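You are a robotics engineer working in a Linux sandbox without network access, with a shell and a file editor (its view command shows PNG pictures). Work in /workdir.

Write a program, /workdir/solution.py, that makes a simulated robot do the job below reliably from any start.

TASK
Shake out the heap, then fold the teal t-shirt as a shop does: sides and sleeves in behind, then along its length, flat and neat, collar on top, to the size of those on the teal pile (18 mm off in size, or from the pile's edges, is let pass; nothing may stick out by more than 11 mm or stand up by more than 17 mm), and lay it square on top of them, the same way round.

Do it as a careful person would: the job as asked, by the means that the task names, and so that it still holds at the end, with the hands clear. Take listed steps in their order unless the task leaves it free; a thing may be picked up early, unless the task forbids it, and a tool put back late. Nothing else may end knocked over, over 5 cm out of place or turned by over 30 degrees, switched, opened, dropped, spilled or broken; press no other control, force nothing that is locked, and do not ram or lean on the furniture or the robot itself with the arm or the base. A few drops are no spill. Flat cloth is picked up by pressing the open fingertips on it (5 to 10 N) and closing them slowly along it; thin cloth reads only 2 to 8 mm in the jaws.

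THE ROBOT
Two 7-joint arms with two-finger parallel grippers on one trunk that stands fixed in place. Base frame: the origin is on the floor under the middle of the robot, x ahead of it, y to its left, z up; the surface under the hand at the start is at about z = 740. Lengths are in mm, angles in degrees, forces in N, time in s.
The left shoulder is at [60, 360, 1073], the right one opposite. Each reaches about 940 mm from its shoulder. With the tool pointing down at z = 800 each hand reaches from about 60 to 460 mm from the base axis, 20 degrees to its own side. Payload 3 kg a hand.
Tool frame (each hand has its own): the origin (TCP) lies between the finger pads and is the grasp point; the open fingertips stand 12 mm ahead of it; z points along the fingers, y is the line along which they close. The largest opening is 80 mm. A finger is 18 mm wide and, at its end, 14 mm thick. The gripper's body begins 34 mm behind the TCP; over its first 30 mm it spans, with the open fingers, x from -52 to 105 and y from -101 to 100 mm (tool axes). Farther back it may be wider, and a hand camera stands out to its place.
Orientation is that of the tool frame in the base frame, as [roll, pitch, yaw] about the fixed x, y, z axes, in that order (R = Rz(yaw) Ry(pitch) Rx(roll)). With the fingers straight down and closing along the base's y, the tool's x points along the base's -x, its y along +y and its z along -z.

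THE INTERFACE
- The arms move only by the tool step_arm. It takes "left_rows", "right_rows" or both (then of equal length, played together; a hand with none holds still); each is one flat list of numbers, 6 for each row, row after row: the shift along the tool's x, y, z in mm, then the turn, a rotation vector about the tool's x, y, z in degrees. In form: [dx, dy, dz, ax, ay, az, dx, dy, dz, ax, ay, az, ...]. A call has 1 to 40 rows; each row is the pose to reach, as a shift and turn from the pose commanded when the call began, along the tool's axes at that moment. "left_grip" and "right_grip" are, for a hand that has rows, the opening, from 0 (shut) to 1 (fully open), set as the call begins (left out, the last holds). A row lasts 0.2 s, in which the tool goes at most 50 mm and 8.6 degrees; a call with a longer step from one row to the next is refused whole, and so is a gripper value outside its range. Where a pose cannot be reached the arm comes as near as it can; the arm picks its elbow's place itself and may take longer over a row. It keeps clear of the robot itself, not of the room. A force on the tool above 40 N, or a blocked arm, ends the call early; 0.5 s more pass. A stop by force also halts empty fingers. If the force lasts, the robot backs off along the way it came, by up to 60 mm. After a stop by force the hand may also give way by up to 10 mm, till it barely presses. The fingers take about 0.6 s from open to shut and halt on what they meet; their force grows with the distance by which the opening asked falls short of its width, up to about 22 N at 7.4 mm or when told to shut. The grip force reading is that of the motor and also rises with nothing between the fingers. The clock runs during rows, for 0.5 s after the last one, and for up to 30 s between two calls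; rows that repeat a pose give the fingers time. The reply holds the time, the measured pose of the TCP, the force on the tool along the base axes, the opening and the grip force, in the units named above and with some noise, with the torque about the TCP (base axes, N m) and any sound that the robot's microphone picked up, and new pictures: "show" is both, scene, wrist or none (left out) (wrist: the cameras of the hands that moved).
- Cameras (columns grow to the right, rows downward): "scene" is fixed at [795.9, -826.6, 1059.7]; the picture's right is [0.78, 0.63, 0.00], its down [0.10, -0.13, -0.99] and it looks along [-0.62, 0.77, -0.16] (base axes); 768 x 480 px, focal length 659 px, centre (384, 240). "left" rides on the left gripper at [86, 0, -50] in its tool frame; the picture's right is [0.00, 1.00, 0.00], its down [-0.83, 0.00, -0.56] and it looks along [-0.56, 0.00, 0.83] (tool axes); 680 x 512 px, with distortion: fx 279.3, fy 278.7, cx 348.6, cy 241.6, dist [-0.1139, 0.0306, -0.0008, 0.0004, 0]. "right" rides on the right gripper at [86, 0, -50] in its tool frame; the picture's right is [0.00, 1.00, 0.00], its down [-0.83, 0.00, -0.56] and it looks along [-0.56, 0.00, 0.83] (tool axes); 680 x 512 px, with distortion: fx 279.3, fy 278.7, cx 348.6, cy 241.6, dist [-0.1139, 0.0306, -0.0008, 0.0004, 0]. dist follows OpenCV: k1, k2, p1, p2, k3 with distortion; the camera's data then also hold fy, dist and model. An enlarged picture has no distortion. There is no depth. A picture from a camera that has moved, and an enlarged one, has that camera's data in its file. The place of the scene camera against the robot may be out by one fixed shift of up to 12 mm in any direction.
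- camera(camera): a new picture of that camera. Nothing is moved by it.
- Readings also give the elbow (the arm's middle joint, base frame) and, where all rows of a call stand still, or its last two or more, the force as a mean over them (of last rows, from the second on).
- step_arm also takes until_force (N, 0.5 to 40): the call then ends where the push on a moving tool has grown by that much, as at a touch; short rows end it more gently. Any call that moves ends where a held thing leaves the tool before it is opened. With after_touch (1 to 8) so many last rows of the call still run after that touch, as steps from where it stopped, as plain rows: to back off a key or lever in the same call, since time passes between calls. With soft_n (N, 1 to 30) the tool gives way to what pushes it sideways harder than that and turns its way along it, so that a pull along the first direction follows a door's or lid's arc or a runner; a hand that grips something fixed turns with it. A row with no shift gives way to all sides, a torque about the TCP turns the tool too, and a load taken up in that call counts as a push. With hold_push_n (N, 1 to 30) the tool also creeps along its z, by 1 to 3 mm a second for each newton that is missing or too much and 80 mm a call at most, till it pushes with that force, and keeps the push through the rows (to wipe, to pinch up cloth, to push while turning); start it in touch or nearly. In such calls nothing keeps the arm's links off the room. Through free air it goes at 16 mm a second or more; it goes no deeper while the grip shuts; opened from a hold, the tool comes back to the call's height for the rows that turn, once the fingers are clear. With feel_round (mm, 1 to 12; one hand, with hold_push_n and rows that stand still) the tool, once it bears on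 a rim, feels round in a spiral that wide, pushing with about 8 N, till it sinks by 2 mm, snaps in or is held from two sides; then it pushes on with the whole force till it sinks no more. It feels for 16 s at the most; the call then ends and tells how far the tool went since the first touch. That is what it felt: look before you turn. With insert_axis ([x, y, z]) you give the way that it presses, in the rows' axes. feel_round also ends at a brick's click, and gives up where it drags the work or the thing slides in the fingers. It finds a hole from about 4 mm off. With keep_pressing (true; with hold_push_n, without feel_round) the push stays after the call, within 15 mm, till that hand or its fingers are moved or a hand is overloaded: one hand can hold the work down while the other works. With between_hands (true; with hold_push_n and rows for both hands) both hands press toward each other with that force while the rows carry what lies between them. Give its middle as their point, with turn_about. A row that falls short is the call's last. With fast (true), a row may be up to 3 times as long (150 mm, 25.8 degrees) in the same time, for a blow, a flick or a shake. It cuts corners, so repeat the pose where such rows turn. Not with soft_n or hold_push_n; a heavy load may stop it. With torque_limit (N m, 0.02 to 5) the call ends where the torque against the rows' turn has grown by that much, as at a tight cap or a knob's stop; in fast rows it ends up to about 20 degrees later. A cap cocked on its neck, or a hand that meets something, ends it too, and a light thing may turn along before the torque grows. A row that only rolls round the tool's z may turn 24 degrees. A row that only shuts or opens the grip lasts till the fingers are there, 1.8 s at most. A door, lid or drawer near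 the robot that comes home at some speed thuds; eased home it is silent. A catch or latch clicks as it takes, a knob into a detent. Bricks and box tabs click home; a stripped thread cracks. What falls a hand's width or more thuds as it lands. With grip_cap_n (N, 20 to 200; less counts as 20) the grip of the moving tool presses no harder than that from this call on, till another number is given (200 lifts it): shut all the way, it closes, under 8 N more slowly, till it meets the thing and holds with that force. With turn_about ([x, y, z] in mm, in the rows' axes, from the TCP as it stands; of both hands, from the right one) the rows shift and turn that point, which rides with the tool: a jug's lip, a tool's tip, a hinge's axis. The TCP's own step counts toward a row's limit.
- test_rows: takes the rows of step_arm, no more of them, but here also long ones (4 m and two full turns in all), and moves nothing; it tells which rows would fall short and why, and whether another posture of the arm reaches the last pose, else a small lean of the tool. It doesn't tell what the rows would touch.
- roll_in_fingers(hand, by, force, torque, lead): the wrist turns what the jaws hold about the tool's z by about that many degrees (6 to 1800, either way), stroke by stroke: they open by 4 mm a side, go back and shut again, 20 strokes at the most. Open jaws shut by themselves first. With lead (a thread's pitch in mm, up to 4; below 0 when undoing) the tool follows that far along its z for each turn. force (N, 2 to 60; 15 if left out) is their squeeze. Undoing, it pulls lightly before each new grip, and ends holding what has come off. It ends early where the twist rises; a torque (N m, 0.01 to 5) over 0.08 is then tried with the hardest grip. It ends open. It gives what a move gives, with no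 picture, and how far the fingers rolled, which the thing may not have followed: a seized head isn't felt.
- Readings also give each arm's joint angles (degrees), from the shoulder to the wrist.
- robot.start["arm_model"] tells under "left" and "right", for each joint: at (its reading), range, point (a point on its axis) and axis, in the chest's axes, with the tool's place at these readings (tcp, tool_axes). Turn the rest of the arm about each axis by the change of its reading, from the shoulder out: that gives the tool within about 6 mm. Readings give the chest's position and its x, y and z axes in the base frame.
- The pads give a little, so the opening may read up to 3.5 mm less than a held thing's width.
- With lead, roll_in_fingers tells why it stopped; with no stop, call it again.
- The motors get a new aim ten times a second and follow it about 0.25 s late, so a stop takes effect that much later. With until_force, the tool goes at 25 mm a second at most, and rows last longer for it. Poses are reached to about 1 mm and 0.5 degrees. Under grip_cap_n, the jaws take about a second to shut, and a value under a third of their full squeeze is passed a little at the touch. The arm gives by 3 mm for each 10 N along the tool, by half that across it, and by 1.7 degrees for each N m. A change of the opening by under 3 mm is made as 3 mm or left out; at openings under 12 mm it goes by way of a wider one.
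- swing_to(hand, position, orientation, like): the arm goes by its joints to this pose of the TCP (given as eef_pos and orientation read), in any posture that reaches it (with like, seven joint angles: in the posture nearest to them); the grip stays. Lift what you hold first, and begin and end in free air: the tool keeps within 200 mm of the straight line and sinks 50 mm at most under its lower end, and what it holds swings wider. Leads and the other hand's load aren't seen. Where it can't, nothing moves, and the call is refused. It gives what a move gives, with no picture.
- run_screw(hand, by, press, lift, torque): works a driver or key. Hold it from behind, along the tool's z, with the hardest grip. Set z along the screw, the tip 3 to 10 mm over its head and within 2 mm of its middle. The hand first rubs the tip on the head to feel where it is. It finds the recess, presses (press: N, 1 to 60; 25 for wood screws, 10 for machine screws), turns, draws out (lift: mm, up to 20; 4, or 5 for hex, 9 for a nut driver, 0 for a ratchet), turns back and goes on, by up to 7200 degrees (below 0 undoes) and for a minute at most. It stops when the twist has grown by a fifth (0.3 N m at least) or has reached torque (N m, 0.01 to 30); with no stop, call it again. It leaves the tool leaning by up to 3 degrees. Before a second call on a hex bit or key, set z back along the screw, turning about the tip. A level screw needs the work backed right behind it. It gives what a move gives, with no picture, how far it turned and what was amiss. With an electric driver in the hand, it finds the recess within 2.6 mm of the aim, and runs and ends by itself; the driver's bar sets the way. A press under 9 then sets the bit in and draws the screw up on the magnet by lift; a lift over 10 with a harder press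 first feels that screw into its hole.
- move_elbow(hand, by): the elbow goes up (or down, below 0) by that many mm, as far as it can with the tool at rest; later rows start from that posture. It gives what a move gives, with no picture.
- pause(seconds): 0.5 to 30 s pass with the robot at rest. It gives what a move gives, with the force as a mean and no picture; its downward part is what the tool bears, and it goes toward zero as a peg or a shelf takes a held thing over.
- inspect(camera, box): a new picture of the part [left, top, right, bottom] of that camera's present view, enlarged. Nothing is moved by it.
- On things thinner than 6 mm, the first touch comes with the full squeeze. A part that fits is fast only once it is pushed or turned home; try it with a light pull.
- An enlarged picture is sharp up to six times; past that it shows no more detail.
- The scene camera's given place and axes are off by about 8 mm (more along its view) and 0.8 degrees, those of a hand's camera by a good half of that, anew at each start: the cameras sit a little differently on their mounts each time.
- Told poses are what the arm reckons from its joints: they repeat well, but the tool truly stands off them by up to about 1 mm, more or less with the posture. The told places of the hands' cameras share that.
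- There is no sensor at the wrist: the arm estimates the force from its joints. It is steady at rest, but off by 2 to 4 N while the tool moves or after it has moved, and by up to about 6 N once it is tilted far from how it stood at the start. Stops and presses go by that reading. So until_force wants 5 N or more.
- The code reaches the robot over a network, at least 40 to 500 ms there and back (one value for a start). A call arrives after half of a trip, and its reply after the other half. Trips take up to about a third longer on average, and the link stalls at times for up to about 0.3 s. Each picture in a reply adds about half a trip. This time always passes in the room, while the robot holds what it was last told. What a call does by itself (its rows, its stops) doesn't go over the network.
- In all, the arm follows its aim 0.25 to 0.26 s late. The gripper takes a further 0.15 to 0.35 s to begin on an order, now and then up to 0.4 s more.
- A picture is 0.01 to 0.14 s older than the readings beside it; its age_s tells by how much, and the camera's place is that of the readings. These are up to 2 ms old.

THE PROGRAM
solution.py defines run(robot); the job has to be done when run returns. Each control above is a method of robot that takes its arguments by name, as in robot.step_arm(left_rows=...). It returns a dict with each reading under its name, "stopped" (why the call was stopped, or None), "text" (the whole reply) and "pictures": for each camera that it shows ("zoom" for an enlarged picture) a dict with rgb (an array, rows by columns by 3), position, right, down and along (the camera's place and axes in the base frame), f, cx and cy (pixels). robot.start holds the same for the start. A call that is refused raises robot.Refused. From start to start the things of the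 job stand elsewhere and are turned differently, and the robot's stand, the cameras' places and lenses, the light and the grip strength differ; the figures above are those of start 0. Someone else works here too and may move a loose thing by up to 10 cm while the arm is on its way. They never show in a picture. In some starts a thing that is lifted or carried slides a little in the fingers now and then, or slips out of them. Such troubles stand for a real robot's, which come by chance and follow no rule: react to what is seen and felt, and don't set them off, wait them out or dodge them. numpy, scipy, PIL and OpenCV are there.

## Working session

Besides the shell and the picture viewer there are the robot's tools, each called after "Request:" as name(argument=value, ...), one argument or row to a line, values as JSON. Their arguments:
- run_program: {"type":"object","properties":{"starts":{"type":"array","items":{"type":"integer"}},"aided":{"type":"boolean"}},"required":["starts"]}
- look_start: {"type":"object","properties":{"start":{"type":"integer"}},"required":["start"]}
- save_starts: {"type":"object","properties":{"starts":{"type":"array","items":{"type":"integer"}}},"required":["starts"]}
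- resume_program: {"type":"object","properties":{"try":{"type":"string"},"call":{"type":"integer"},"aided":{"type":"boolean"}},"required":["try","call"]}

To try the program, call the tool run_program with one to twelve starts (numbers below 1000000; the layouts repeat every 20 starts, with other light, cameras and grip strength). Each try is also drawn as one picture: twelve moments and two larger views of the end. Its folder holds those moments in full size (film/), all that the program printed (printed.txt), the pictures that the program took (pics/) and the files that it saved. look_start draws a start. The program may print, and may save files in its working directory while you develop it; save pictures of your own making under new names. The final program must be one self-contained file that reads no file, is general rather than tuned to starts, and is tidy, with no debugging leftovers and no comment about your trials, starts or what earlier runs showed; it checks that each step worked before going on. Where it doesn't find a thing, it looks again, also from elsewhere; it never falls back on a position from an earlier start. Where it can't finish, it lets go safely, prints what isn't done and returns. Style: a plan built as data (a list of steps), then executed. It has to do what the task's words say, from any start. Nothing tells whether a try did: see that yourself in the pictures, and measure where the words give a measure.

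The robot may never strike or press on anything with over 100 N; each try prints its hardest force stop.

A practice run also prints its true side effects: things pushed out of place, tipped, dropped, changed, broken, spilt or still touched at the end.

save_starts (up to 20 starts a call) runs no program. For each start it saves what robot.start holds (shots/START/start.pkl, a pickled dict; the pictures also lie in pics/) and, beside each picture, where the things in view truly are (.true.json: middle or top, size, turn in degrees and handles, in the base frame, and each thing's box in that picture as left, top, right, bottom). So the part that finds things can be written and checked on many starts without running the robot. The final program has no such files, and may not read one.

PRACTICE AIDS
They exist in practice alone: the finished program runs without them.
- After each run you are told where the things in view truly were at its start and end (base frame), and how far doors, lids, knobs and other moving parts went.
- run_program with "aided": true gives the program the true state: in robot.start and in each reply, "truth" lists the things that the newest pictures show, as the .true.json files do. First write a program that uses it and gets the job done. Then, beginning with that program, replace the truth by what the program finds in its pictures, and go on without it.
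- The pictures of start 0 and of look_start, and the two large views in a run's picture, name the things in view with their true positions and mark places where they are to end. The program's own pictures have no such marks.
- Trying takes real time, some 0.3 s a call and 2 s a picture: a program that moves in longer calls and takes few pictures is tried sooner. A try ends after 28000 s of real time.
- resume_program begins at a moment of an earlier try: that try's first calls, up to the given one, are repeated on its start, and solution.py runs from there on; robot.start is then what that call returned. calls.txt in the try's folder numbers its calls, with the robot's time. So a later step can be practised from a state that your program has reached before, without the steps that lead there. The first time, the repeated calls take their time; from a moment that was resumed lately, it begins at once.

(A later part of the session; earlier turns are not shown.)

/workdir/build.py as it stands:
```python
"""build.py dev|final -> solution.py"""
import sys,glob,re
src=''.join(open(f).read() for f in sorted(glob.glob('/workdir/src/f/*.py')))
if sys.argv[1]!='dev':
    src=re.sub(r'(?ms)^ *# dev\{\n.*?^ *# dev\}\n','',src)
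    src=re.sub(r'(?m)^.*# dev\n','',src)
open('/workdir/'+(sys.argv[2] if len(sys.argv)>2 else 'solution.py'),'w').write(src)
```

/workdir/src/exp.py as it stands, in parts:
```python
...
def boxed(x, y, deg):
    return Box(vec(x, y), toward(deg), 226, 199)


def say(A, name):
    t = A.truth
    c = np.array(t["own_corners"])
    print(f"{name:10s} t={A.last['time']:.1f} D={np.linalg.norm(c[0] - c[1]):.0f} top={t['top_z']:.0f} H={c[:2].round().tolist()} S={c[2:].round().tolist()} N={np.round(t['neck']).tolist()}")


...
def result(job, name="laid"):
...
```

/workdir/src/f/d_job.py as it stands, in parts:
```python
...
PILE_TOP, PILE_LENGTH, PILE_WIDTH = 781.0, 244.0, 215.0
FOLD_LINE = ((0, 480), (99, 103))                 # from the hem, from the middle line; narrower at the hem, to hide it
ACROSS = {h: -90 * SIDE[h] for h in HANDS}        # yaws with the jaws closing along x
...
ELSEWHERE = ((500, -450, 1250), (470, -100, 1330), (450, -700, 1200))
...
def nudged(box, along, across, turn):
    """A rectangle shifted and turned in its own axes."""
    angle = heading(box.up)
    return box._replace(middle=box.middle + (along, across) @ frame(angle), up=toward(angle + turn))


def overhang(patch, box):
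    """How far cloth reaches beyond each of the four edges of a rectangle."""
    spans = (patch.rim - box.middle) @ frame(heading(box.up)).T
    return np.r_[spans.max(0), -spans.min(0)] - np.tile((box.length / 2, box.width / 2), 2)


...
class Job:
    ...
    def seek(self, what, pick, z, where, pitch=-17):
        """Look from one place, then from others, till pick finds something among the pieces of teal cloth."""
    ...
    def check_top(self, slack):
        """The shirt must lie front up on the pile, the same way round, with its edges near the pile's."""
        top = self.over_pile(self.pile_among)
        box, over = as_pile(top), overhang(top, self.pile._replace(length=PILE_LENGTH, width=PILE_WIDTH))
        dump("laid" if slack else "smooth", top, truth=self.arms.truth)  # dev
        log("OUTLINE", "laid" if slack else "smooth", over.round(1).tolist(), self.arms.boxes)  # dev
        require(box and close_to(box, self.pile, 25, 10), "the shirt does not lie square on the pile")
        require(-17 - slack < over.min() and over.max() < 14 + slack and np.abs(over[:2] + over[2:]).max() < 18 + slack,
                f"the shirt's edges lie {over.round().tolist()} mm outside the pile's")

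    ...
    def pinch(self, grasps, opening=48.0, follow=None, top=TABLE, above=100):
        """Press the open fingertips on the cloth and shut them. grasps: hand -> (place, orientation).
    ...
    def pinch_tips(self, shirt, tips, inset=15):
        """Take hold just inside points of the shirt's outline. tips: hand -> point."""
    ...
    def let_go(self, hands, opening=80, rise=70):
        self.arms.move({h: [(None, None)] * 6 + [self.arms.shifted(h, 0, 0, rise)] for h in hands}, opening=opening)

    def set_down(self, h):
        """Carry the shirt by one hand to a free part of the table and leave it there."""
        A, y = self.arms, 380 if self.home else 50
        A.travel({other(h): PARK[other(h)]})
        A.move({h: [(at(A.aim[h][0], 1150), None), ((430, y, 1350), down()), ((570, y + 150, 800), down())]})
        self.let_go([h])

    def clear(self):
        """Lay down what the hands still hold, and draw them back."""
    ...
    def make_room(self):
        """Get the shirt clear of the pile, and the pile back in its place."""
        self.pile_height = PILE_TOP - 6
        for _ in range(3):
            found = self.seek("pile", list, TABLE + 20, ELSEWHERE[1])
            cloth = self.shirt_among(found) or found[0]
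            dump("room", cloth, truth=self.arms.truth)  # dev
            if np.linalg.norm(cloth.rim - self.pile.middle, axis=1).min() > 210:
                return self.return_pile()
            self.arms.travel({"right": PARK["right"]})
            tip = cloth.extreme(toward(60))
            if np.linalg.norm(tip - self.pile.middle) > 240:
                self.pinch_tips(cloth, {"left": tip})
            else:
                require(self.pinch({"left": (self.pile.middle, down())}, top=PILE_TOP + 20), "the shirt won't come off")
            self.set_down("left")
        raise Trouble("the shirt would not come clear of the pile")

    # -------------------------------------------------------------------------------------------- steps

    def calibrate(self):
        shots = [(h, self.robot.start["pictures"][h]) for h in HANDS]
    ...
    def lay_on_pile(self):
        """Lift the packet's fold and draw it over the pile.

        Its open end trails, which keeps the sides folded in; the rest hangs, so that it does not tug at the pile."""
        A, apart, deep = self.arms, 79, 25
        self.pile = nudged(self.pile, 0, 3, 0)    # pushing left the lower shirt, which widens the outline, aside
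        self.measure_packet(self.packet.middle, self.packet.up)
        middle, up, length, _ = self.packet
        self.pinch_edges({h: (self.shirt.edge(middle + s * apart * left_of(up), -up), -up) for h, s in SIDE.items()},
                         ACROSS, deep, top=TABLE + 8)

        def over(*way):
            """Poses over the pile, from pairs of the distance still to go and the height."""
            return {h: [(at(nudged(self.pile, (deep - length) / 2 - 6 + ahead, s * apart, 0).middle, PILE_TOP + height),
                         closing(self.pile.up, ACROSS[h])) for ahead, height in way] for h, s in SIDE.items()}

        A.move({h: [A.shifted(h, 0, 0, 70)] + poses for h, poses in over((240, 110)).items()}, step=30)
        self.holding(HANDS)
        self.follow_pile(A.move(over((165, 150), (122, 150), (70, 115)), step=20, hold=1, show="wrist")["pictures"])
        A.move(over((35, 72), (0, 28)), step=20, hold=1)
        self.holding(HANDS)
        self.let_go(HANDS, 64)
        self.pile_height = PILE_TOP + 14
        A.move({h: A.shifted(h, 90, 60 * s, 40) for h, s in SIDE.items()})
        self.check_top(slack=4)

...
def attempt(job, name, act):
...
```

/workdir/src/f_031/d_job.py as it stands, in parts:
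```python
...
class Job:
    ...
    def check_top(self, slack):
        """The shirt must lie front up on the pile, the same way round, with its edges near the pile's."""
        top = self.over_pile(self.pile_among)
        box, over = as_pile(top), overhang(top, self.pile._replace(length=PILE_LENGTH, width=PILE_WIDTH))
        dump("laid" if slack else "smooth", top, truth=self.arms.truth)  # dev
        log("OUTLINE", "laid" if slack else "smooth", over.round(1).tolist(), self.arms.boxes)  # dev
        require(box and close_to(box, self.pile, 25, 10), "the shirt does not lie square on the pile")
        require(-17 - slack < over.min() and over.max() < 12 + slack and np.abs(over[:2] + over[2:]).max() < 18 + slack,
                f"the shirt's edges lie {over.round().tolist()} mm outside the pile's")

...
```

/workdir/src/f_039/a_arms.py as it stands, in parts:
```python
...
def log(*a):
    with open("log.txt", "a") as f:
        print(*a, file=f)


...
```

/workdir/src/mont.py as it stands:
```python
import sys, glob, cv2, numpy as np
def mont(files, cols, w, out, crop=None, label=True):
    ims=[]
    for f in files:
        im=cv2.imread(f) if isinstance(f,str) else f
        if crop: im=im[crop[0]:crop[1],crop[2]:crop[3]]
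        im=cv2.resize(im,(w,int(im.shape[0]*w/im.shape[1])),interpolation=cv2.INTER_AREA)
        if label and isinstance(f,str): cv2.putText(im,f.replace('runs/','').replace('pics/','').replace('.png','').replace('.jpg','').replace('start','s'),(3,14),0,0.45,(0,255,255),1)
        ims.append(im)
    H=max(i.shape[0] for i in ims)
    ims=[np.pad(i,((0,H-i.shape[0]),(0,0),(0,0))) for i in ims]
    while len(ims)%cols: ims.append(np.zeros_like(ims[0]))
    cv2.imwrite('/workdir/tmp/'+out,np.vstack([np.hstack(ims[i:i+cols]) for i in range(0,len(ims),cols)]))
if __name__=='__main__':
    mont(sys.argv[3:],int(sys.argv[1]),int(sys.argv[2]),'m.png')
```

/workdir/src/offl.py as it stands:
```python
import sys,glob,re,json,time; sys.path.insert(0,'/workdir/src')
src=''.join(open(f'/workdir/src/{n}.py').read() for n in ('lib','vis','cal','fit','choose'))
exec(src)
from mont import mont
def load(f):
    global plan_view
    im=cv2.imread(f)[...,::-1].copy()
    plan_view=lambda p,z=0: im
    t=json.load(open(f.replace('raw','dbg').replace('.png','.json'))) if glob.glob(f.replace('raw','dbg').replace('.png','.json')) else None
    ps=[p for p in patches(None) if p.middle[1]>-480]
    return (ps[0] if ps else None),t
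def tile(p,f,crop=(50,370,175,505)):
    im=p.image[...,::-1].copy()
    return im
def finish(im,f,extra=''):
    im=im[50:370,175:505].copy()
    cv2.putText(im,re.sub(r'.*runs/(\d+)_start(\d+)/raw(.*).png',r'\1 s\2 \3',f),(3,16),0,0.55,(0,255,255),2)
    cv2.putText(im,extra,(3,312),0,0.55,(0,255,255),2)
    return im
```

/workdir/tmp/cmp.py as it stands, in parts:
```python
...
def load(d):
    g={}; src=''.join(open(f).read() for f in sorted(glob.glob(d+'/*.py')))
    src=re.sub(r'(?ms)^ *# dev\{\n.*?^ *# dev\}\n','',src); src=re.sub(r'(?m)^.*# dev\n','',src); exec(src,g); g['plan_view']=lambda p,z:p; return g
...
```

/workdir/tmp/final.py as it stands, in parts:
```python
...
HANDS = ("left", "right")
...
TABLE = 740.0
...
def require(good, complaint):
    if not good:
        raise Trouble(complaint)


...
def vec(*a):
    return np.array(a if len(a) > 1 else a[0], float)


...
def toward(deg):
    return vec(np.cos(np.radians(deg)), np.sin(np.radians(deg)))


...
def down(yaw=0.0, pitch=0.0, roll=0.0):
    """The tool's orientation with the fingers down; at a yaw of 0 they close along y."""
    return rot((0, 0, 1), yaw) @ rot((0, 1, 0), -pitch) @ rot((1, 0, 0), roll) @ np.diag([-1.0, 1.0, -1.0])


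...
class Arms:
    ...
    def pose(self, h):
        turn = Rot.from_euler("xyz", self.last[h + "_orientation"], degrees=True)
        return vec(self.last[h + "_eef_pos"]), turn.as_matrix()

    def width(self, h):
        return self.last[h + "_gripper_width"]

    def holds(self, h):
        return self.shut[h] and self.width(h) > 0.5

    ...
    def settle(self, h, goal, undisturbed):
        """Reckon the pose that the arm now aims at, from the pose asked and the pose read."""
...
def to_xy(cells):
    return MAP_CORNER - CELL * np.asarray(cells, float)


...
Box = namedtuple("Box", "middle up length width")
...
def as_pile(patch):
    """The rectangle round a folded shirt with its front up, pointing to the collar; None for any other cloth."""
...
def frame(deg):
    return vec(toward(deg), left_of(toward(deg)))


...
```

```bash
cd /workdir && python3 - <<'EOF'
p='src/f/d_job.py'; s=open(p).read()
def rep(a,b):
    global s
    assert s.count(a)==1,a
    s=s.replace(a,b)
rep("self.pile = nudged(self.pile, 0, 3, 0) ","self.pile = nudged(self.pile, 0, 5, 0) ")
rep("(deep - length) / 2 - 6 + ahead","(deep - length) / 2 + ahead")
rep("""        box, over = as_pile(top), overhang(top, self.pile._replace(length=PILE_LENGTH, width=PILE_WIDTH))
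""","""        box = as_pile(top)
        over = overhang(top, self.pile._replace(length=PILE_LENGTH, width=PILE_WIDTH)) - 2.5    # outlines show wide
""")
rep("require(-17 - slack < over.min()","require(-18 - slack < over.min()")
rep("""        for _ in range(3):
            found = self.seek("pile", list, TABLE + 20, ELSEWHERE[1])""","""        for count in range(5):
            found = self.seek("pile", list, TABLE + 20, ELSEWHERE[1])""")
rep("""                self.pinch_tips(cloth, {"left": tip})
            else:
                require(self.pinch({"left": (self.pile.middle, down())}, top=PILE_TOP + 20), "the shirt won't come off")
            self.set_down("left")
""","""                self.pinch_tips(cloth, {"left": tip})
            else:
                place = self.pile.middle + 15 * count * toward(100 * count)
                self.pinch({"left": (place, down(-25 * count))}, 64, top=PILE_TOP + 4)
            if self.arms.holds("left"):
                self.set_down("left")
            else:
                self.let_go(["left"])
""")
open(p,'w').write(s)
EOF
cat > src/x9.py <<'EOF'


def run(robot):
    job = Job(robot)
    A = job.arms
    for h in HANDS:
        A.settle(h, A.pose(h), False)
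        A.shut[h] = True
    job.mounts = dict(zip(HANDS, vec([1.99, 1.97, -2.47, -0.03, 0.11, -0.08, 1.47, -0.39, -4.29, 0.16, 0.13, -0.12]).reshape(2, 6)))
    pile = job.pile = boxed(393.6, 10.6, 2.6)
    job.packet = Box(vec(661, 18), toward(1.3), 227, 206)
    job.measure_packet = job.pinch_edges = lambda *a, **k: None
    job.shirt = type("S", (), dict(edge=lambda *a: None))()
    for act in (Job.lay_on_pile, Job.pat_flat):
        print(attempt(job, "step", act), A.boxes)
        say(A, "state")
    result(job)
    job.clear()
    for count in (4, 3, 2, 1):
        place = job.pile.middle + 15 * count * toward(100 * count)
        print("trial", count, job.pinch({"left": (place, down(-25 * count))}, 64, top=PILE_TOP + 4), A.width("left"), A.pose("left")[0], A.last["left_force"])
        job.let_go(["left"])
    job.return_pile = job.measure_pile
    print(attempt(job, "room", Job.make_room), A.boxes)
    print(*[l for l in open("log.txt") if l.startswith(("FOLLOW", "OUTLINE"))])
EOF
./xb.sh x9
```

```text
(no output)
```

Request:
resume_program(
  try="runs/031_start206",
  call=155,
  aided=true,
)

```text
start 206: the program ran to its end; ended at 697 s after 90 calls; force stops 0; side effects: class pile was pushed out of place; picture: runs/040_start206/film.png
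truly, at the start (base frame, mm): teal t-shirt middle [497.0, -275.0, 775.0], its own corners (two of the hem, then the upper outer ends) [[416.0, -270.0, 742.0], [492.0, -252.0, 741.0], [514.0, -373.0, 741.0], [436.0, -202.0, 743.0]], the middle of its top edge [588.0, -328.0, 741.0], 17% lying open; folded teal t-shirt middle [564.0, -666.0, 771.0], turned -86.0 degrees; folded teal t-shirt middle [575.0, -658.0, 750.0], turned -88.0 degrees
truly, at the end (base frame, mm): teal t-shirt middle [516.0, 160.0, 781.0], its own corners (two of the hem, then the upper outer ends) [[432.0, 64.0, 783.0], [445.0, 126.0, 742.0], [567.0, 149.0, 751.0], [541.0, 225.0, 759.0]], the middle of its top edge [535.0, 226.0, 742.0], 19% lying open; icing leaflet middle [937.0, 397.0, 873.0], turned -90.0 degrees; gingerbread leaflet middle [937.0, -345.0, 873.0], turned -90.0 degrees
True [([395.0, 11.0, 771.0], 2.0, 0), ([404.0, 8.0, 750.0], 1.0, 0)]
state      t=449.1 D=72 top=816 H=[[509.0, 63.0, 793.0], [523.0, -8.0, 796.0]] S=[[380.0, 23.0, 786.0], [427.0, 24.0, 787.0]] N=[496.0, 21.0, 792.0]
True [([395.0, 11.0, 771.0], 2.0, 0), ([404.0, 8.0, 750.0], 1.0, 0)]
state      t=490.9 D=73 top=808 H=[[509.0, 63.0, 793.0], [523.0, -9.0, 796.0]] S=[[380.0, 23.0, 786.0], [428.0, 25.0, 786.0]] N=[497.0, 22.0, 789.0]
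laid       t=492.5 D=73 top=808 H=[[509.0, 63.0, 793.0], [523.0, -9.0, 796.0]] S=[[380.0, 23.0, 786.0], [428.0, 25.0, 786.0]] N=[497.0, 22.0, 789.0]
   spans [-117. -109.] [131. 120.] corners [[-114.0, 106.0, 798.0], [-106.0, -106.0, 786.0], [138.0, -89.0, 774.0], [128.0, 112.0, 782.0]]
trial 4 True 5.2 [438.1  54.9 800.8] [-3.4, 0.3, 5.7]
trial 3 True 8.8 [414.4 -23.7 801.5] [-1.0, 0.5, 6.4]
trial 2 True 3.8 [365.2   5.8 801.9] [0.9, 0.1, 6.1]
trial 1 True 8.8 [390.1  29.9 800.9] [-0.3, 0.5, 5.8]
room: the shirt would not come clear of the pile
False [([395.0, 11.0, 771.0], 2.0, 0), ([404.0, 8.0, 750.0], 1.0, 0)]
FOLLOW -1.0
 OUTLINE laid [5.9, 8.1, -10.1, 0.8] [([395.0, 11.0, 771.0], 2.0, 0), ([404.0, 8.0, 750.0], 1.0, 0)]
 OUTLINE smooth [6.0, 8.2, -6.8, -0.6] [([395.0, 11.0, 771.0], 2.0, 0), ([404.0, 8.0, 750.0], 1.0, 0)]
 OUTLINE laid [] [([395.0, 11.0, 771.0], 2.0, 0), ([404.0, 8.0, 750.0], 1.0, 0)]
```

```bash
cd /workdir && cat > tmp/sz2.py <<'EOF'
import glob,json,numpy as np,cv2,re,sys
exec(open('/workdir/tmp/final.py').read())
R=[]
for run in ('021','028'):
  for d in sorted(glob.glob(f'runs/{run}_start*')):
    fs=sorted(glob.glob(d+'/dbg*_smooth.json'))
    if not fs: continue
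    t=json.load(open(fs[-1])); c=np.array(t['corners'])
    L=[l for l in open(d+'/log.txt') if l.startswith('OUTLINE smooth')]
    b=eval(L[-1].split(']',1)[1])
    top=max(b,key=lambda x:x[0][2])
    F=frame(top[1]); s=(c[:,:2]-top[0][:2])@F.T
    im=cv2.imread(fs[-1][:-5]+'.png')[...,::-1]
    rim=to_xy(np.argwhere((im==(255,255,0)).all(-1))); v=(rim-top[0][:2])@F.T
    tr=np.r_[s.max(0),-s.min(0)]-(122,107.5,122,107.5); vi=np.r_[v.max(0),-v.min(0)]-(122,107.5,122,107.5)
    R.append(np.r_[tr,vi])
    print(d[5:],'true',tr.round().astype(int).tolist(),'vis',vi.round().astype(int).tolist(),'z',c[np.argsort(-s[:,0]),2].tolist(),'mid',((np.array(t['centre'][:2])-top[0][:2])@F.T).round())
R=np.array(R); print((R[:,:4]-R[:,4:]).mean(0),(R[:,:4]-R[:,4:]).std(0))
EOF
python3 tmp/sz2.py
```

```text
021_start100 true [12, -5, -4, 0] vis [9, 3, 0, 5] z [787.0, 787.0, 801.0, 798.0] mid [-13.  -2.]
021_start101 true [12, -1, -7, 1] vis [6, 4, 4, 0] z [787.0, 791.0, 788.0, 788.0] mid [-14.   1.]
021_start103 true [2, 3, 7, 2] vis [-4, 10, 13, 1] z [777.0, 785.0, 789.0, 790.0] mid [-22.   4.]
021_start106 true [19, -2, -11, 9] vis [11, 10, -6, 7] z [771.0, 783.0, 783.0, 800.0] mid [-4. -0.]
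021_start108 true [6, -5, -9, 1] vis [2, 0, -4, -1] z [793.0, 789.0, 788.0, 791.0] mid [-7. -2.]
021_start110 true [21, -11, -26, 2] vis [13, -1, -10, 5] z [763.0, 782.0, 791.0, 792.0] mid [ 7. -6.]
021_start111 true [22, -5, -21, 7] vis [14, 0, -10, 15] z [771.0, 778.0, 792.0, 801.0] mid [ 3. -8.]
021_start112 true [23, -4, -25, -1] vis [11, -3, -11, 0] z [755.0, 779.0, 790.0, 787.0] mid [ 8. -0.]
021_start115 true [11, 2, -6, 0] vis [6, 3, 2, 4] z [790.0, 781.0, 800.0, 788.0] mid [-11.   0.]
021_start116 true [21, -1, 0, -2] vis [16, 11, 6, -3] z [784.0, 783.0, 787.0, 784.0] mid [-20.   4.]
021_start118 true [12, -2, -4, -1] vis [7, 3, 0, 3] z [784.0, 784.0, 786.0, 789.0] mid [-11.  -3.]
021_start119 true [2, -2, -1, -5] vis [-2, 1, 5, 3] z [784.0, 792.0, 794.0, 784.0] mid [-16.  -2.]
028_start124 true [-2, -1, -3, 4] vis [-3, 6, 1, 11] z [787.0, 794.0, 790.0, 789.0] mid [-10.  -1.]
028_start125 true [2, -3, -7, -2] vis [-1, -5, -6, 4] z [788.0, 792.0, 792.0, 790.0] mid [-6. -5.]
028_start127 true [1, -4, -7, 4] vis [0, 4, 5, 2] z [794.0, 793.0, 785.0, 788.0] mid [-16.   1.]
028_start130 true [-13, -2, 2, -2] vis [-9, 1, 6, 2] z [793.0, 794.0, 794.0, 795.0] mid [-15.  -2.]
028_start131 true [1, -4, -4, -3] vis [-4, 0, 4, 5] z [790.0, 785.0, 794.0, 797.0] mid [-11.  -3.]
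028_start132 true [-6, -3, 0, 0] vis [-9, 1, 6, 9] z [788.0, 792.0, 800.0, 787.0] mid [-15.  -2.]
028_start133 true [-1, 7, -7, 10] vis [-7, 5, 3, 4] z [782.0, 787.0, 788.0, 785.0] mid [-12.  -2.]
028_start134 true [-8, -2, 1, 1] vis [-13, 4, 6, 8] z [784.0, 795.0, 795.0, 799.0] mid [-18.  -4.]
028_start136 true [-1, 1, -4, -5] vis [-5, -1, -2, 3] z [789.0, 790.0, 800.0, 786.0] mid [-10.   1.]
028_start137 true [-14, -10, 0, -1] vis [-4, -7, 4, -3] z [787.0, 794.0, 786.0, 787.0] mid [-14.  -7.]
[ 4.00487232 -4.60058195 -6.79947441 -3.0012871 ] [4.08905395 3.75968607 3.81110587 4.25525203]
```

```bash
cd /workdir && python3 - <<'EOF'
p='src/f/d_job.py'; s=open(p).read()
def rep(a,b):
    global s
    assert s.count(a)==1,a
    s=s.replace(a,b)
rep("(deep - length) / 2 + ahead","(deep - length) / 2 - 3 + ahead")
rep("""        box = as_pile(top)
        over = overhang(top, self.pile._replace(length=PILE_LENGTH, width=PILE_WIDTH)) - 2.5    # outlines show wide
""","""        box, over = as_pile(top), overhang(top, self.pile._replace(length=PILE_LENGTH, width=PILE_WIDTH)) - BULGE
""")
rep("over.max() < 14 + slack","over.max() < 12 + slack")
rep("""FOLD_LINE = (""","""BULGE = (-1, 4, 5, 4)                             # how far out a folded shirt's edges show: collar, side, fold, side
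FOLD_LINE = (""")
open(p,'w').write(s)
EOF
python3 build.py dev && python3 src/mock.py 2 heap heap heap tailR tailL T drawn side2 strip2 farP farP farP@386,15 farP@386,15 top@386,15 top@386,15 top@386,15 top@386,15 top | tail -8
python3 build.py final && cp solution.py tmp/final.py && awk 'length>120' solution.py; grep -n "log(\|dump(\|# dev" solution.py; wc -l solution.py; python3 -m pyflakes solution.py 2>&1 | head; diff <(cat src/f_039/d_job.py) src/f/d_job.py; cp -r src/f src/f_041
```

```text
call 70 arms close 50
call 71 arms close 50
the shirt lies folded on the pile
calls 118 time 310
1091 solution.py
python3.13: No module named pyflakes
6a7
> BULGE = (-1, 4, 5, 4)                             # how far out a folded shirt's edges show: collar, side, fold, side
112c113
<         box, over = as_pile(top), overhang(top, self.pile._replace(length=PILE_LENGTH, width=PILE_WIDTH))
---
>         box, over = as_pile(top), overhang(top, self.pile._replace(length=PILE_LENGTH, width=PILE_WIDTH)) - BULGE
116c117
<         require(-17 - slack < over.min() and over.max() < 14 + slack and np.abs(over[:2] + over[2:]).max() < 18 + slack,
---
>         require(-18 - slack < over.min() and over.max() < 12 + slack and np.abs(over[:2] + over[2:]).max() < 18 + slack,
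285c286
<         for _ in range(3):
---
>         for count in range(5):
296,297c297,302
<                 require(self.pinch({"left": (self.pile.middle, down())}, top=PILE_TOP + 20), "the shirt won't come off")
<             self.set_down("left")
---
>                 place = self.pile.middle + 15 * count * toward(100 * count)
>                 self.pinch({"left": (place, down(-25 * count))}, 64, top=PILE_TOP + 4)
>             if self.arms.holds("left"):
>                 self.set_down("left")
>             else:
>                 self.let_go(["left"])
442c447
<         self.pile = nudged(self.pile, 0, 3, 0)    # pushing left the lower shirt, which widens the outline, aside
---
>         self.pile = nudged(self.pile, 0, 5, 0)    # pushing left the lower shirt, which widens the outline, aside
450c455
<             return {h: [(at(nudged(self.pile, (deep - length) / 2 - 6 + ahead, s * apart, 0).middle, PILE_TOP + height),
---
>             return {h: [(at(nudged(self.pile, (deep - length) / 2 - 3 + ahead, s * apart, 0).middle, PILE_TOP + height),
```

Request:
run_program(
  starts=[224,225,226,227,228,229,230,231,232,233,234,235],
  aided=false,
)

```text
start 224: the program ran to its end; ended at 380 s after 122 calls; force stops 0; side effects: none; picture: runs/041_start224/film.png
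truly, at the start (base frame, mm): teal t-shirt middle [480.0, -295.0, 775.0], its own corners (two of the hem, then the upper outer ends) [[560.0, -299.0, 742.0], [484.0, -318.0, 741.0], [462.0, -197.0, 741.0], [540.0, -368.0, 743.0]], the middle of its top edge [388.0, -242.0, 741.0], 17% lying open; folded teal t-shirt middle [529.0, -652.0, 771.0], turned -72.0 degrees; folded teal t-shirt middle [538.0, -639.0, 750.0], turned -75.0 degrees
truly, at the end (base frame, mm): teal t-shirt middle [514.0, -653.0, 791.0], its own corners (two of the hem, then the upper outer ends) [[611.0, -573.0, 791.0], [651.0, -644.0, 792.0], [505.0, -636.0, 791.0], [533.0, -672.0, 794.0]], the middle of its top edge [621.0, -617.0, 787.0], 31% lying open; folded teal t-shirt middle [528.0, -651.0, 771.0], turned -72.0 degrees; folded teal t-shirt middle [538.0, -646.0, 750.0], turned -75.0 degrees; icing leaflet middle [937.0, 397.0, 873.0], turned -90.0 degrees; gingerbread leaflet middle [937.0, -345.0, 873.0], turned -90.0 degrees
the shirt lies folded on the pile

start 225: the program ran to its end; ended at 404 s after 133 calls; force stops 0; side effects: none; picture: runs/041_start225/film.png
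truly, at the start (base frame, mm): teal t-shirt middle [480.0, -295.0, 775.0], its own corners (two of the hem, then the upper outer ends) [[560.0, -299.0, 742.0], [484.0, -318.0, 741.0], [462.0, -197.0, 741.0], [540.0, -368.0, 743.0]], the middle of its top edge [388.0, -242.0, 741.0], 17% lying open; folded teal t-shirt middle [523.0, -676.0, 771.0], turned -83.0 degrees; folded teal t-shirt middle [535.0, -666.0, 750.0], turned -86.0 degrees
truly, at the end (base frame, mm): teal t-shirt middle [501.0, -675.0, 791.0], its own corners (two of the hem, then the upper outer ends) [[620.0, -634.0, 791.0], [629.0, -705.0, 792.0], [519.0, -640.0, 790.0], [506.0, -703.0, 794.0]], the middle of its top edge [612.0, -662.0, 789.0], 30% lying open; folded teal t-shirt middle [516.0, -676.0, 771.0], turned -83.0 degrees; folded teal t-shirt middle [526.0, -675.0, 750.0], turned -86.0 degrees; icing leaflet middle [937.0, 397.0, 873.0], turned -90.0 degrees; gingerbread leaflet middle [937.0, -345.0, 873.0], turned -90.0 degrees
the shirt lies folded on the pile

start 226: the program ran to its end; ended at 484 s after 160 calls; force stops 0; side effects: none; picture: runs/041_start226/film.png
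truly, at the start (base frame, mm): teal t-shirt middle [497.0, -275.0, 775.0], its own corners (two of the hem, then the upper outer ends) [[416.0, -270.0, 742.0], [492.0, -252.0, 741.0], [514.0, -373.0, 741.0], [436.0, -202.0, 743.0]], the middle of its top edge [588.0, -328.0, 741.0], 17% lying open; folded teal t-shirt middle [564.0, -666.0, 771.0], turned -86.0 degrees; folded teal t-shirt middle [575.0, -658.0, 750.0], turned -88.0 degrees
truly, at the end (base frame, mm): teal t-shirt middle [551.0, -669.0, 791.0], its own corners (two of the hem, then the upper outer ends) [[667.0, -640.0, 792.0], [669.0, -697.0, 792.0], [578.0, -647.0, 786.0], [591.0, -721.0, 795.0]], the middle of its top edge [666.0, -654.0, 792.0], 28% lying open; folded teal t-shirt middle [561.0, -664.0, 771.0], turned -86.0 degrees; folded teal t-shirt middle [571.0, -665.0, 750.0], turned -88.0 degrees; icing leaflet middle [937.0, 397.0, 873.0], turned -90.0 degrees; gingerbread leaflet middle [937.0, -345.0, 873.0], turned -90.0 degrees
the shirt lies folded on the pile

start 227: the program ran to its end; ended at 443 s after 142 calls; force stops 0; side effects: none; picture: runs/041_start227/film.png
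truly, at the start (base frame, mm): teal t-shirt middle [480.0, -295.0, 775.0], its own corners (two of the hem, then the upper outer ends) [[560.0, -299.0, 742.0], [484.0, -318.0, 741.0], [462.0, -197.0, 741.0], [540.0, -368.0, 743.0]], the middle of its top edge [388.0, -242.0, 741.0], 17% lying open; folded teal t-shirt middle [489.0, -641.0, 771.0], turned -90.0 degrees; folded teal t-shirt middle [498.0, -637.0, 750.0], turned -93.0 degrees
truly, at the end (base frame, mm): teal t-shirt middle [475.0, -634.0, 790.0], its own corners (two of the hem, then the upper outer ends) [[602.0, -595.0, 787.0], [613.0, -678.0, 790.0], [472.0, -610.0, 786.0], [485.0, -677.0, 795.0]], the middle of its top edge [584.0, -618.0, 788.0], 30% lying open; folded teal t-shirt middle [484.0, -640.0, 771.0], turned -89.0 degrees; folded teal t-shirt middle [491.0, -643.0, 750.0], turned -92.0 degrees; icing leaflet middle [937.0, 397.0, 873.0], turned -90.0 degrees; gingerbread leaflet middle [937.0, -345.0, 873.0], turned -90.0 degrees
the shirt lies folded on the pile

start 228: the program ran to its end; ended at 556 s after 179 calls; force stops 0; side effects: none; picture: runs/041_start228/film.png
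truly, at the start (base frame, mm): teal t-shirt middle [497.0, -275.0, 775.0], its own corners (two of the hem, then the upper outer ends) [[416.0, -270.0, 742.0], [492.0, -252.0, 741.0], [514.0, -373.0, 741.0], [436.0, -202.0, 743.0]], the middle of its top edge [588.0, -328.0, 741.0], 17% lying open; folded teal t-shirt middle [520.0, -689.0, 771.0], turned -111.0 degrees; folded teal t-shirt middle [530.0, -686.0, 750.0], turned -113.0 degrees
truly, at the end (base frame, mm): teal t-shirt middle [520.0, -685.0, 792.0], its own corners (two of the hem, then the upper outer ends) [[636.0, -690.0, 788.0], [621.0, -740.0, 793.0], [558.0, -668.0, 786.0], [541.0, -736.0, 796.0]], the middle of its top edge [629.0, -726.0, 793.0], 30% lying open; folded teal t-shirt middle [525.0, -685.0, 771.0], turned -111.0 degrees; folded teal t-shirt middle [539.0, -695.0, 750.0], turned -113.0 degrees; icing leaflet middle [937.0, 397.0, 873.0], turned -90.0 degrees; gingerbread leaflet middle [937.0, -345.0, 873.0], turned -90.0 degrees
the shirt lies folded on the pile

start 229: the program ran to its end; ended at 1067 s after 363 calls; force stops 0; side effects: none; picture: runs/041_start229/film.png
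truly, at the start (base frame, mm): teal t-shirt middle [497.0, -275.0, 775.0], its own corners (two of the hem, then the upper outer ends) [[416.0, -270.0, 742.0], [492.0, -252.0, 741.0], [514.0, -373.0, 741.0], [436.0, -202.0, 743.0]], the middle of its top edge [588.0, -328.0, 741.0], 17% lying open
truly, at the end (base frame, mm): teal t-shirt middle [456.0, -726.0, 792.0], its own corners (two of the hem, then the upper outer ends) [[584.0, -708.0, 797.0], [571.0, -775.0, 794.0], [430.0, -706.0, 786.0], [466.0, -685.0, 796.0]], the middle of its top edge [563.0, -733.0, 788.0], 30% lying open; icing leaflet middle [937.0, 397.0, 873.0], turned -90.0 degrees; gingerbread leaflet middle [937.0, -345.0, 873.0], turned -90.0 degrees; folded teal t-shirt middle [472.0, -730.0, 771.0], turned -95.0 degrees; folded teal t-shirt middle [478.0, -740.0, 750.0], turned -98.0 degrees
opening the shirt by its sleeves: stopped in row 12 (left hand): the held thing left the tool; the commanded pose is now the measured one
opening the shirt by its sleeves: stopped in row 13 (left hand): the held thing left the tool; the commanded pose is now the measured one
lay the shirt out face down: the shirt would not lie flat
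the shirt lies folded on the pile

start 230: the program ran to its end; ended at 612 s after 190 calls; force stops 0; side effects: none; picture: runs/041_start230/film.png
truly, at the start (base frame, mm): teal t-shirt middle [497.0, -275.0, 775.0], its own corners (two of the hem, then the upper outer ends) [[416.0, -270.0, 742.0], [492.0, -252.0, 741.0], [514.0, -373.0, 741.0], [436.0, -202.0, 743.0]], the middle of its top edge [588.0, -328.0, 741.0], 17% lying open; folded teal t-shirt middle [480.0, -622.0, 771.0], turned -99.0 degrees; folded teal t-shirt middle [489.0, -626.0, 750.0], turned -101.0 degrees
truly, at the end (base frame, mm): teal t-shirt middle [474.0, -615.0, 792.0], its own corners (two of the hem, then the upper outer ends) [[585.0, -593.0, 790.0], [586.0, -659.0, 790.0], [505.0, -586.0, 787.0], [516.0, -538.0, 791.0]], the middle of its top edge [587.0, -640.0, 793.0], 28% lying open; folded teal t-shirt middle [487.0, -620.0, 771.0], turned -99.0 degrees; folded teal t-shirt middle [492.0, -633.0, 750.0], turned -101.0 degrees; icing leaflet middle [937.0, 397.0, 873.0], turned -90.0 degrees; gingerbread leaflet middle [937.0, -345.0, 873.0], turned -90.0 degrees
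the shirt lies folded on the pile

start 231: the program ran to its end; ended at 407 s after 123 calls; force stops 0; side effects: none; picture: runs/041_start231/film.png
truly, at the start (base frame, mm): teal t-shirt middle [480.0, -295.0, 775.0], its own corners (two of the hem, then the upper outer ends) [[560.0, -299.0, 742.0], [484.0, -318.0, 741.0], [462.0, -197.0, 741.0], [540.0, -368.0, 743.0]], the middle of its top edge [388.0, -242.0, 741.0], 17% lying open; folded teal t-shirt middle [481.0, -679.0, 771.0], turned -108.0 degrees; folded teal t-shirt middle [491.0, -678.0, 750.0], turned -111.0 degrees
truly, at the end (base frame, mm): teal t-shirt middle [472.0, -672.0, 792.0], its own corners (two of the hem, then the upper outer ends) [[587.0, -700.0, 788.0], [575.0, -738.0, 795.0], [476.0, -666.0, 787.0], [484.0, -723.0, 794.0]], the middle of its top edge [582.0, -696.0, 791.0], 30% lying open; folded teal t-shirt middle [485.0, -674.0, 771.0], turned -107.0 degrees; folded teal t-shirt middle [490.0, -683.0, 750.0], turned -110.0 degrees; icing leaflet middle [937.0, 397.0, 873.0], turned -90.0 degrees; gingerbread leaflet middle [937.0, -345.0, 873.0], turned -90.0 degrees
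the shirt lies folded on the pile

start 232: the program ran to its end; ended at 375 s after 125 calls; force stops 0; side effects: none; picture: runs/041_start232/film.png
truly, at the start (base frame, mm): teal t-shirt middle [480.0, -295.0, 775.0], its own corners (two of the hem, then the upper outer ends) [[560.0, -299.0, 742.0], [484.0, -318.0, 741.0], [462.0, -197.0, 741.0], [540.0, -368.0, 743.0]], the middle of its top edge [388.0, -242.0, 741.0], 17% lying open; folded teal t-shirt middle [494.0, -637.0, 771.0], turned -104.0 degrees; folded teal t-shirt middle [504.0, -639.0, 750.0], turned -107.0 degrees
truly, at the end (base frame, mm): teal t-shirt middle [481.0, -645.0, 791.0], its own corners (two of the hem, then the upper outer ends) [[603.0, -650.0, 792.0], [594.0, -703.0, 792.0], [500.0, -620.0, 786.0], [484.0, -693.0, 799.0]], the middle of its top edge [591.0, -666.0, 788.0], 29% lying open; folded teal t-shirt middle [498.0, -633.0, 771.0], turned -107.0 degrees; folded teal t-shirt middle [525.0, -650.0, 750.0], turned -106.0 degrees; icing leaflet middle [937.0, 397.0, 873.0], turned -90.0 degrees; gingerbread leaflet middle [937.0, -345.0, 873.0], turned -90.0 degrees
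the shirt lies folded on the pile

start 233: the program ran to its end; ended at 634 s after 223 calls; force stops 0; side effects: none; picture: runs/041_start233/film.png
truly, at the start (base frame, mm): teal t-shirt middle [497.0, -275.0, 775.0], its own corners (two of the hem, then the upper outer ends) [[416.0, -270.0, 742.0], [492.0, -252.0, 741.0], [514.0, -373.0, 741.0], [436.0, -202.0, 743.0]], the middle of its top edge [588.0, -328.0, 741.0], 17% lying open; folded teal t-shirt middle [451.0, -687.0, 771.0], turned -100.0 degrees; folded teal t-shirt middle [460.0, -691.0, 750.0], turned -103.0 degrees
truly, at the end (base frame, mm): teal t-shirt middle [444.0, -684.0, 792.0], its own corners (two of the hem, then the upper outer ends) [[567.0, -679.0, 788.0], [558.0, -743.0, 791.0], [452.0, -661.0, 787.0], [478.0, -701.0, 794.0]], the middle of its top edge [556.0, -703.0, 788.0], 29% lying open; folded teal t-shirt middle [458.0, -683.0, 771.0], turned -99.0 degrees; icing leaflet middle [937.0, 397.0, 873.0], turned -90.0 degrees; folded teal t-shirt middle [464.0, -697.0, 750.0], turned -102.0 degrees; gingerbread leaflet middle [937.0, -345.0, 873.0], turned -90.0 degrees
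opening the shirt by its hem: a hand did not get there
the shirt lies folded on the pile

start 234: the program ran to its end; ended at 436 s after 139 calls; force stops 0; side effects: none; picture: runs/041_start234/film.png
truly, at the start (base frame, mm): teal t-shirt middle [497.0, -275.0, 775.0], its own corners (two of the hem, then the upper outer ends) [[416.0, -270.0, 742.0], [492.0, -252.0, 741.0], [514.0, -373.0, 741.0], [436.0, -202.0, 743.0]], the middle of its top edge [588.0, -328.0, 741.0], 17% lying open; folded teal t-shirt middle [538.0, -676.0, 771.0], turned -97.0 degrees; folded teal t-shirt middle [547.0, -679.0, 750.0], turned -99.0 degrees
truly, at the end (base frame, mm): teal t-shirt middle [540.0, -672.0, 791.0], its own corners (two of the hem, then the upper outer ends) [[650.0, -652.0, 790.0], [656.0, -706.0, 791.0], [563.0, -643.0, 786.0], [576.0, -717.0, 796.0]], the middle of its top edge [658.0, -685.0, 790.0], 29% lying open; folded teal t-shirt middle [554.0, -673.0, 771.0], turned -96.0 degrees; folded teal t-shirt middle [560.0, -685.0, 750.0], turned -99.0 degrees; icing leaflet middle [937.0, 397.0, 873.0], turned -90.0 degrees; gingerbread leaflet middle [937.0, -345.0, 873.0], turned -90.0 degrees
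the shirt lies folded on the pile

start 235: the program ran to its end; ended at 416 s after 122 calls; force stops 0; side effects: none; picture: runs/041_start235/film.png
truly, at the start (base frame, mm): teal t-shirt middle [480.0, -295.0, 775.0], its own corners (two of the hem, then the upper outer ends) [[560.0, -299.0, 742.0], [484.0, -318.0, 741.0], [462.0, -197.0, 741.0], [540.0, -368.0, 743.0]], the middle of its top edge [388.0, -242.0, 741.0], 17% lying open
truly, at the end (base frame, mm): teal t-shirt middle [533.0, -709.0, 792.0], its own corners (two of the hem, then the upper outer ends) [[639.0, -638.0, 796.0], [655.0, -684.0, 791.0], [523.0, -691.0, 786.0], [569.0, -741.0, 794.0]], the middle of its top edge [635.0, -664.0, 790.0], 29% lying open; folded teal t-shirt middle [542.0, -709.0, 771.0], turned -69.0 degrees; folded teal t-shirt middle [551.0, -707.0, 750.0], turned -71.0 degrees; icing leaflet middle [937.0, 397.0, 873.0], turned -90.0 degrees; gingerbread leaflet middle [937.0, -345.0, 873.0], turned -90.0 degrees
the shirt lies folded on the pile
```

```bash
cd /workdir && cat > tmp/truth_041.txt <<'EOF'
224 528 -651 -72 514 -653 791 611 -573 791 651 -644 792 621 -617 787
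225 516 -676 -83 501 -675 791 620 -634 791 629 -705 792 612 -662 789
226 561 -664 -86 551 -669 791 667 -640 792 669 -697 792 666 -654 792
227 484 -640 -89 475 -634 790 602 -595 787 613 -678 790 584 -618 788
228 525 -685 -111 520 -685 792 636 -690 788 621 -740 793 629 -726 793
229 472 -730 -95 456 -726 792 584 -708 797 571 -775 794 563 -733 788
230 487 -620 -99 474 -615 792 585 -593 790 586 -659 790 587 -640 793
231 485 -674 -107 472 -672 792 587 -700 788 575 -738 795 582 -696 791
232 498 -633 -107 481 -645 791 603 -650 792 594 -703 792 591 -666 788
233 458 -683 -99 444 -684 792 567 -679 788 558 -743 791 556 -703 788
234 554 -673 -96 540 -672 791 650 -652 790 656 -706 791 658 -685 790
235 542 -709 -69 533 -709 792 639 -638 796 655 -684 791 635 -664 790
EOF
python3 src/judge.py 041; python3 tmp/rep.py 041
```

```text
224 beyond [collar,left,fold,right] [1, 10, -1, 6] outline 238x223 turn 2.9 mid [-14, 2] hem [[103, 49, 791], [119, -31, 792]] neck [99, 4]
225 beyond [collar,left,fold,right] [-2, 4, 4, 6] outline 241x219 turn -1.1 mid [-15, 3] hem [[108, 29, 791], [109, -43, 792]] neck [97, 2]
226 beyond [collar,left,fold,right] [-5, -4, -1, 10] outline 233x212 turn -3.2 mid [-10, -4] hem [[107, 17, 792], [105, -40, 792]] neck [105, 3]
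227 beyond [collar,left,fold,right] [3, 9, -2, -2] outline 243x217 turn 2.7 mid [-9, 6] hem [[119, 43, 787], [128, -40, 790]] neck [100, 20]
228 beyond [collar,left,fold,right] [4, 3, -3, 4] outline 239x215 turn 1.8 mid [-5, -2] hem [[105, 35, 788], [109, -17, 793]] neck [112, -1]
229 beyond [collar,left,fold,right] [0, 4, 3, 1] outline 243x211 turn 2.6 mid [-16, 3] hem [[110, 32, 797], [103, -36, 794]] neck [91, 5]
230 beyond [collar,left,fold,right] [-7, -2, 2, 2] outline 236x210 turn -0.3 mid [-14, 3] hem [[93, 42, 790], [104, -23, 790]] neck [102, -4]
231 beyond [collar,left,fold,right] [-4, 3, 0, 6] outline 236x218 turn -0.6 mid [-13, -2] hem [[105, 5, 788], [105, -35, 795]] neck [99, 7]
232 beyond [collar,left,fold,right] [1, -13, 3, 14] outline 246x209 turn 3.1 mid [-13, -16] hem [[105, 14, 792], [112, -39, 792]] neck [99, -4]
233 beyond [collar,left,fold,right] [-4, -4, 0, 7] outline 235x211 turn -1.0 mid [-14, -3] hem [[107, 21, 788], [108, -44, 791]] neck [100, -4]
234 beyond [collar,left,fold,right] [-10, 5, 3, 4] outline 233x215 turn -0.1 mid [-14, 0] hem [[93, 31, 790], [105, -22, 791]] neck [105, -1]
235 beyond [collar,left,fold,right] [1, 3, -3, 0] outline 238x213 turn 0.3 mid [-8, 3] hem [[116, 32, 796], [114, -17, 791]] neck [103, 9]
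224 packet 229x217 turn -0.1 pile 227x200 follow -3.6 laid [3, 11, -6, 3] patted [1, 11, 0, 4] end(true) [1, 10, -1, 6]
225 packet 228x209 turn -1.8 pile 228x201 follow -4.5 laid [4, 8, -3, 4] patted [4, 8, -1, 4] end(true) [-2, 4, 4, 6]
226 packet 225x205 turn -1.6 pile 227x200 follow -2.8 laid [-1, 0, -5, 9] patted [-1, -1, -3, 9] end(true) [-5, -4, -1, 10]
227 packet 231x212 turn -0.9 pile 228x201 follow -3.2 laid [7, 13, -5, -2] patted [7, 11, -2, -1] end(true) [3, 9, -2, -2]
228 packet 221x207 turn -1.9 pile 228x201 follow -12.6 laid [5, 12, -9, -5] patted [5, 12, -4, -4] end(true) [4, 3, -3, 4]
229 packet 230x204 turn -0.4 pile 228x201 follow -2.2 laid [2, 7, 3, -2] patted [2, 7, 4, 0] end(true) [0, 4, 3, 1]
230 packet 231x202 turn -0.6 pile 228x201 follow -3.3 laid [-6, 0, -1, 1] patted [-6, 0, 2, 1] end(true) [-7, -2, 2, 2]
231 packet 225x212 turn -0.7 pile 227x200 follow -2.7 laid [0, 5, -6, 6] patted [0, 5, -3, 5] end(true) [-4, 3, 0, 6]
232 packet 227x205 turn -0.8 pile 226x200 follow -28.8 laid [10, -1, 0, 0] patted [10, 0, 3, 0] end(true) [1, -13, 3, 14]
233 packet 228x204 turn -1.0 pile 229x201 follow -3.4 laid [-2, 0, -4, 5] patted [-2, -2, 1, 5] end(true) [-4, -4, 0, 7]
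234 packet 234x208 turn -1.3 pile 228x201 follow -2.7 laid [-9, 10, -2, 0] patted [-8, 8, 3, 0] end(true) [-10, 5, 3, 4]
235 packet 228x207 turn -0.6 pile 228x199 follow -3.5 laid [4, 2, -10, -2] patted [4, 4, -4, 0] end(true) [1, 3, -3, 0]
```

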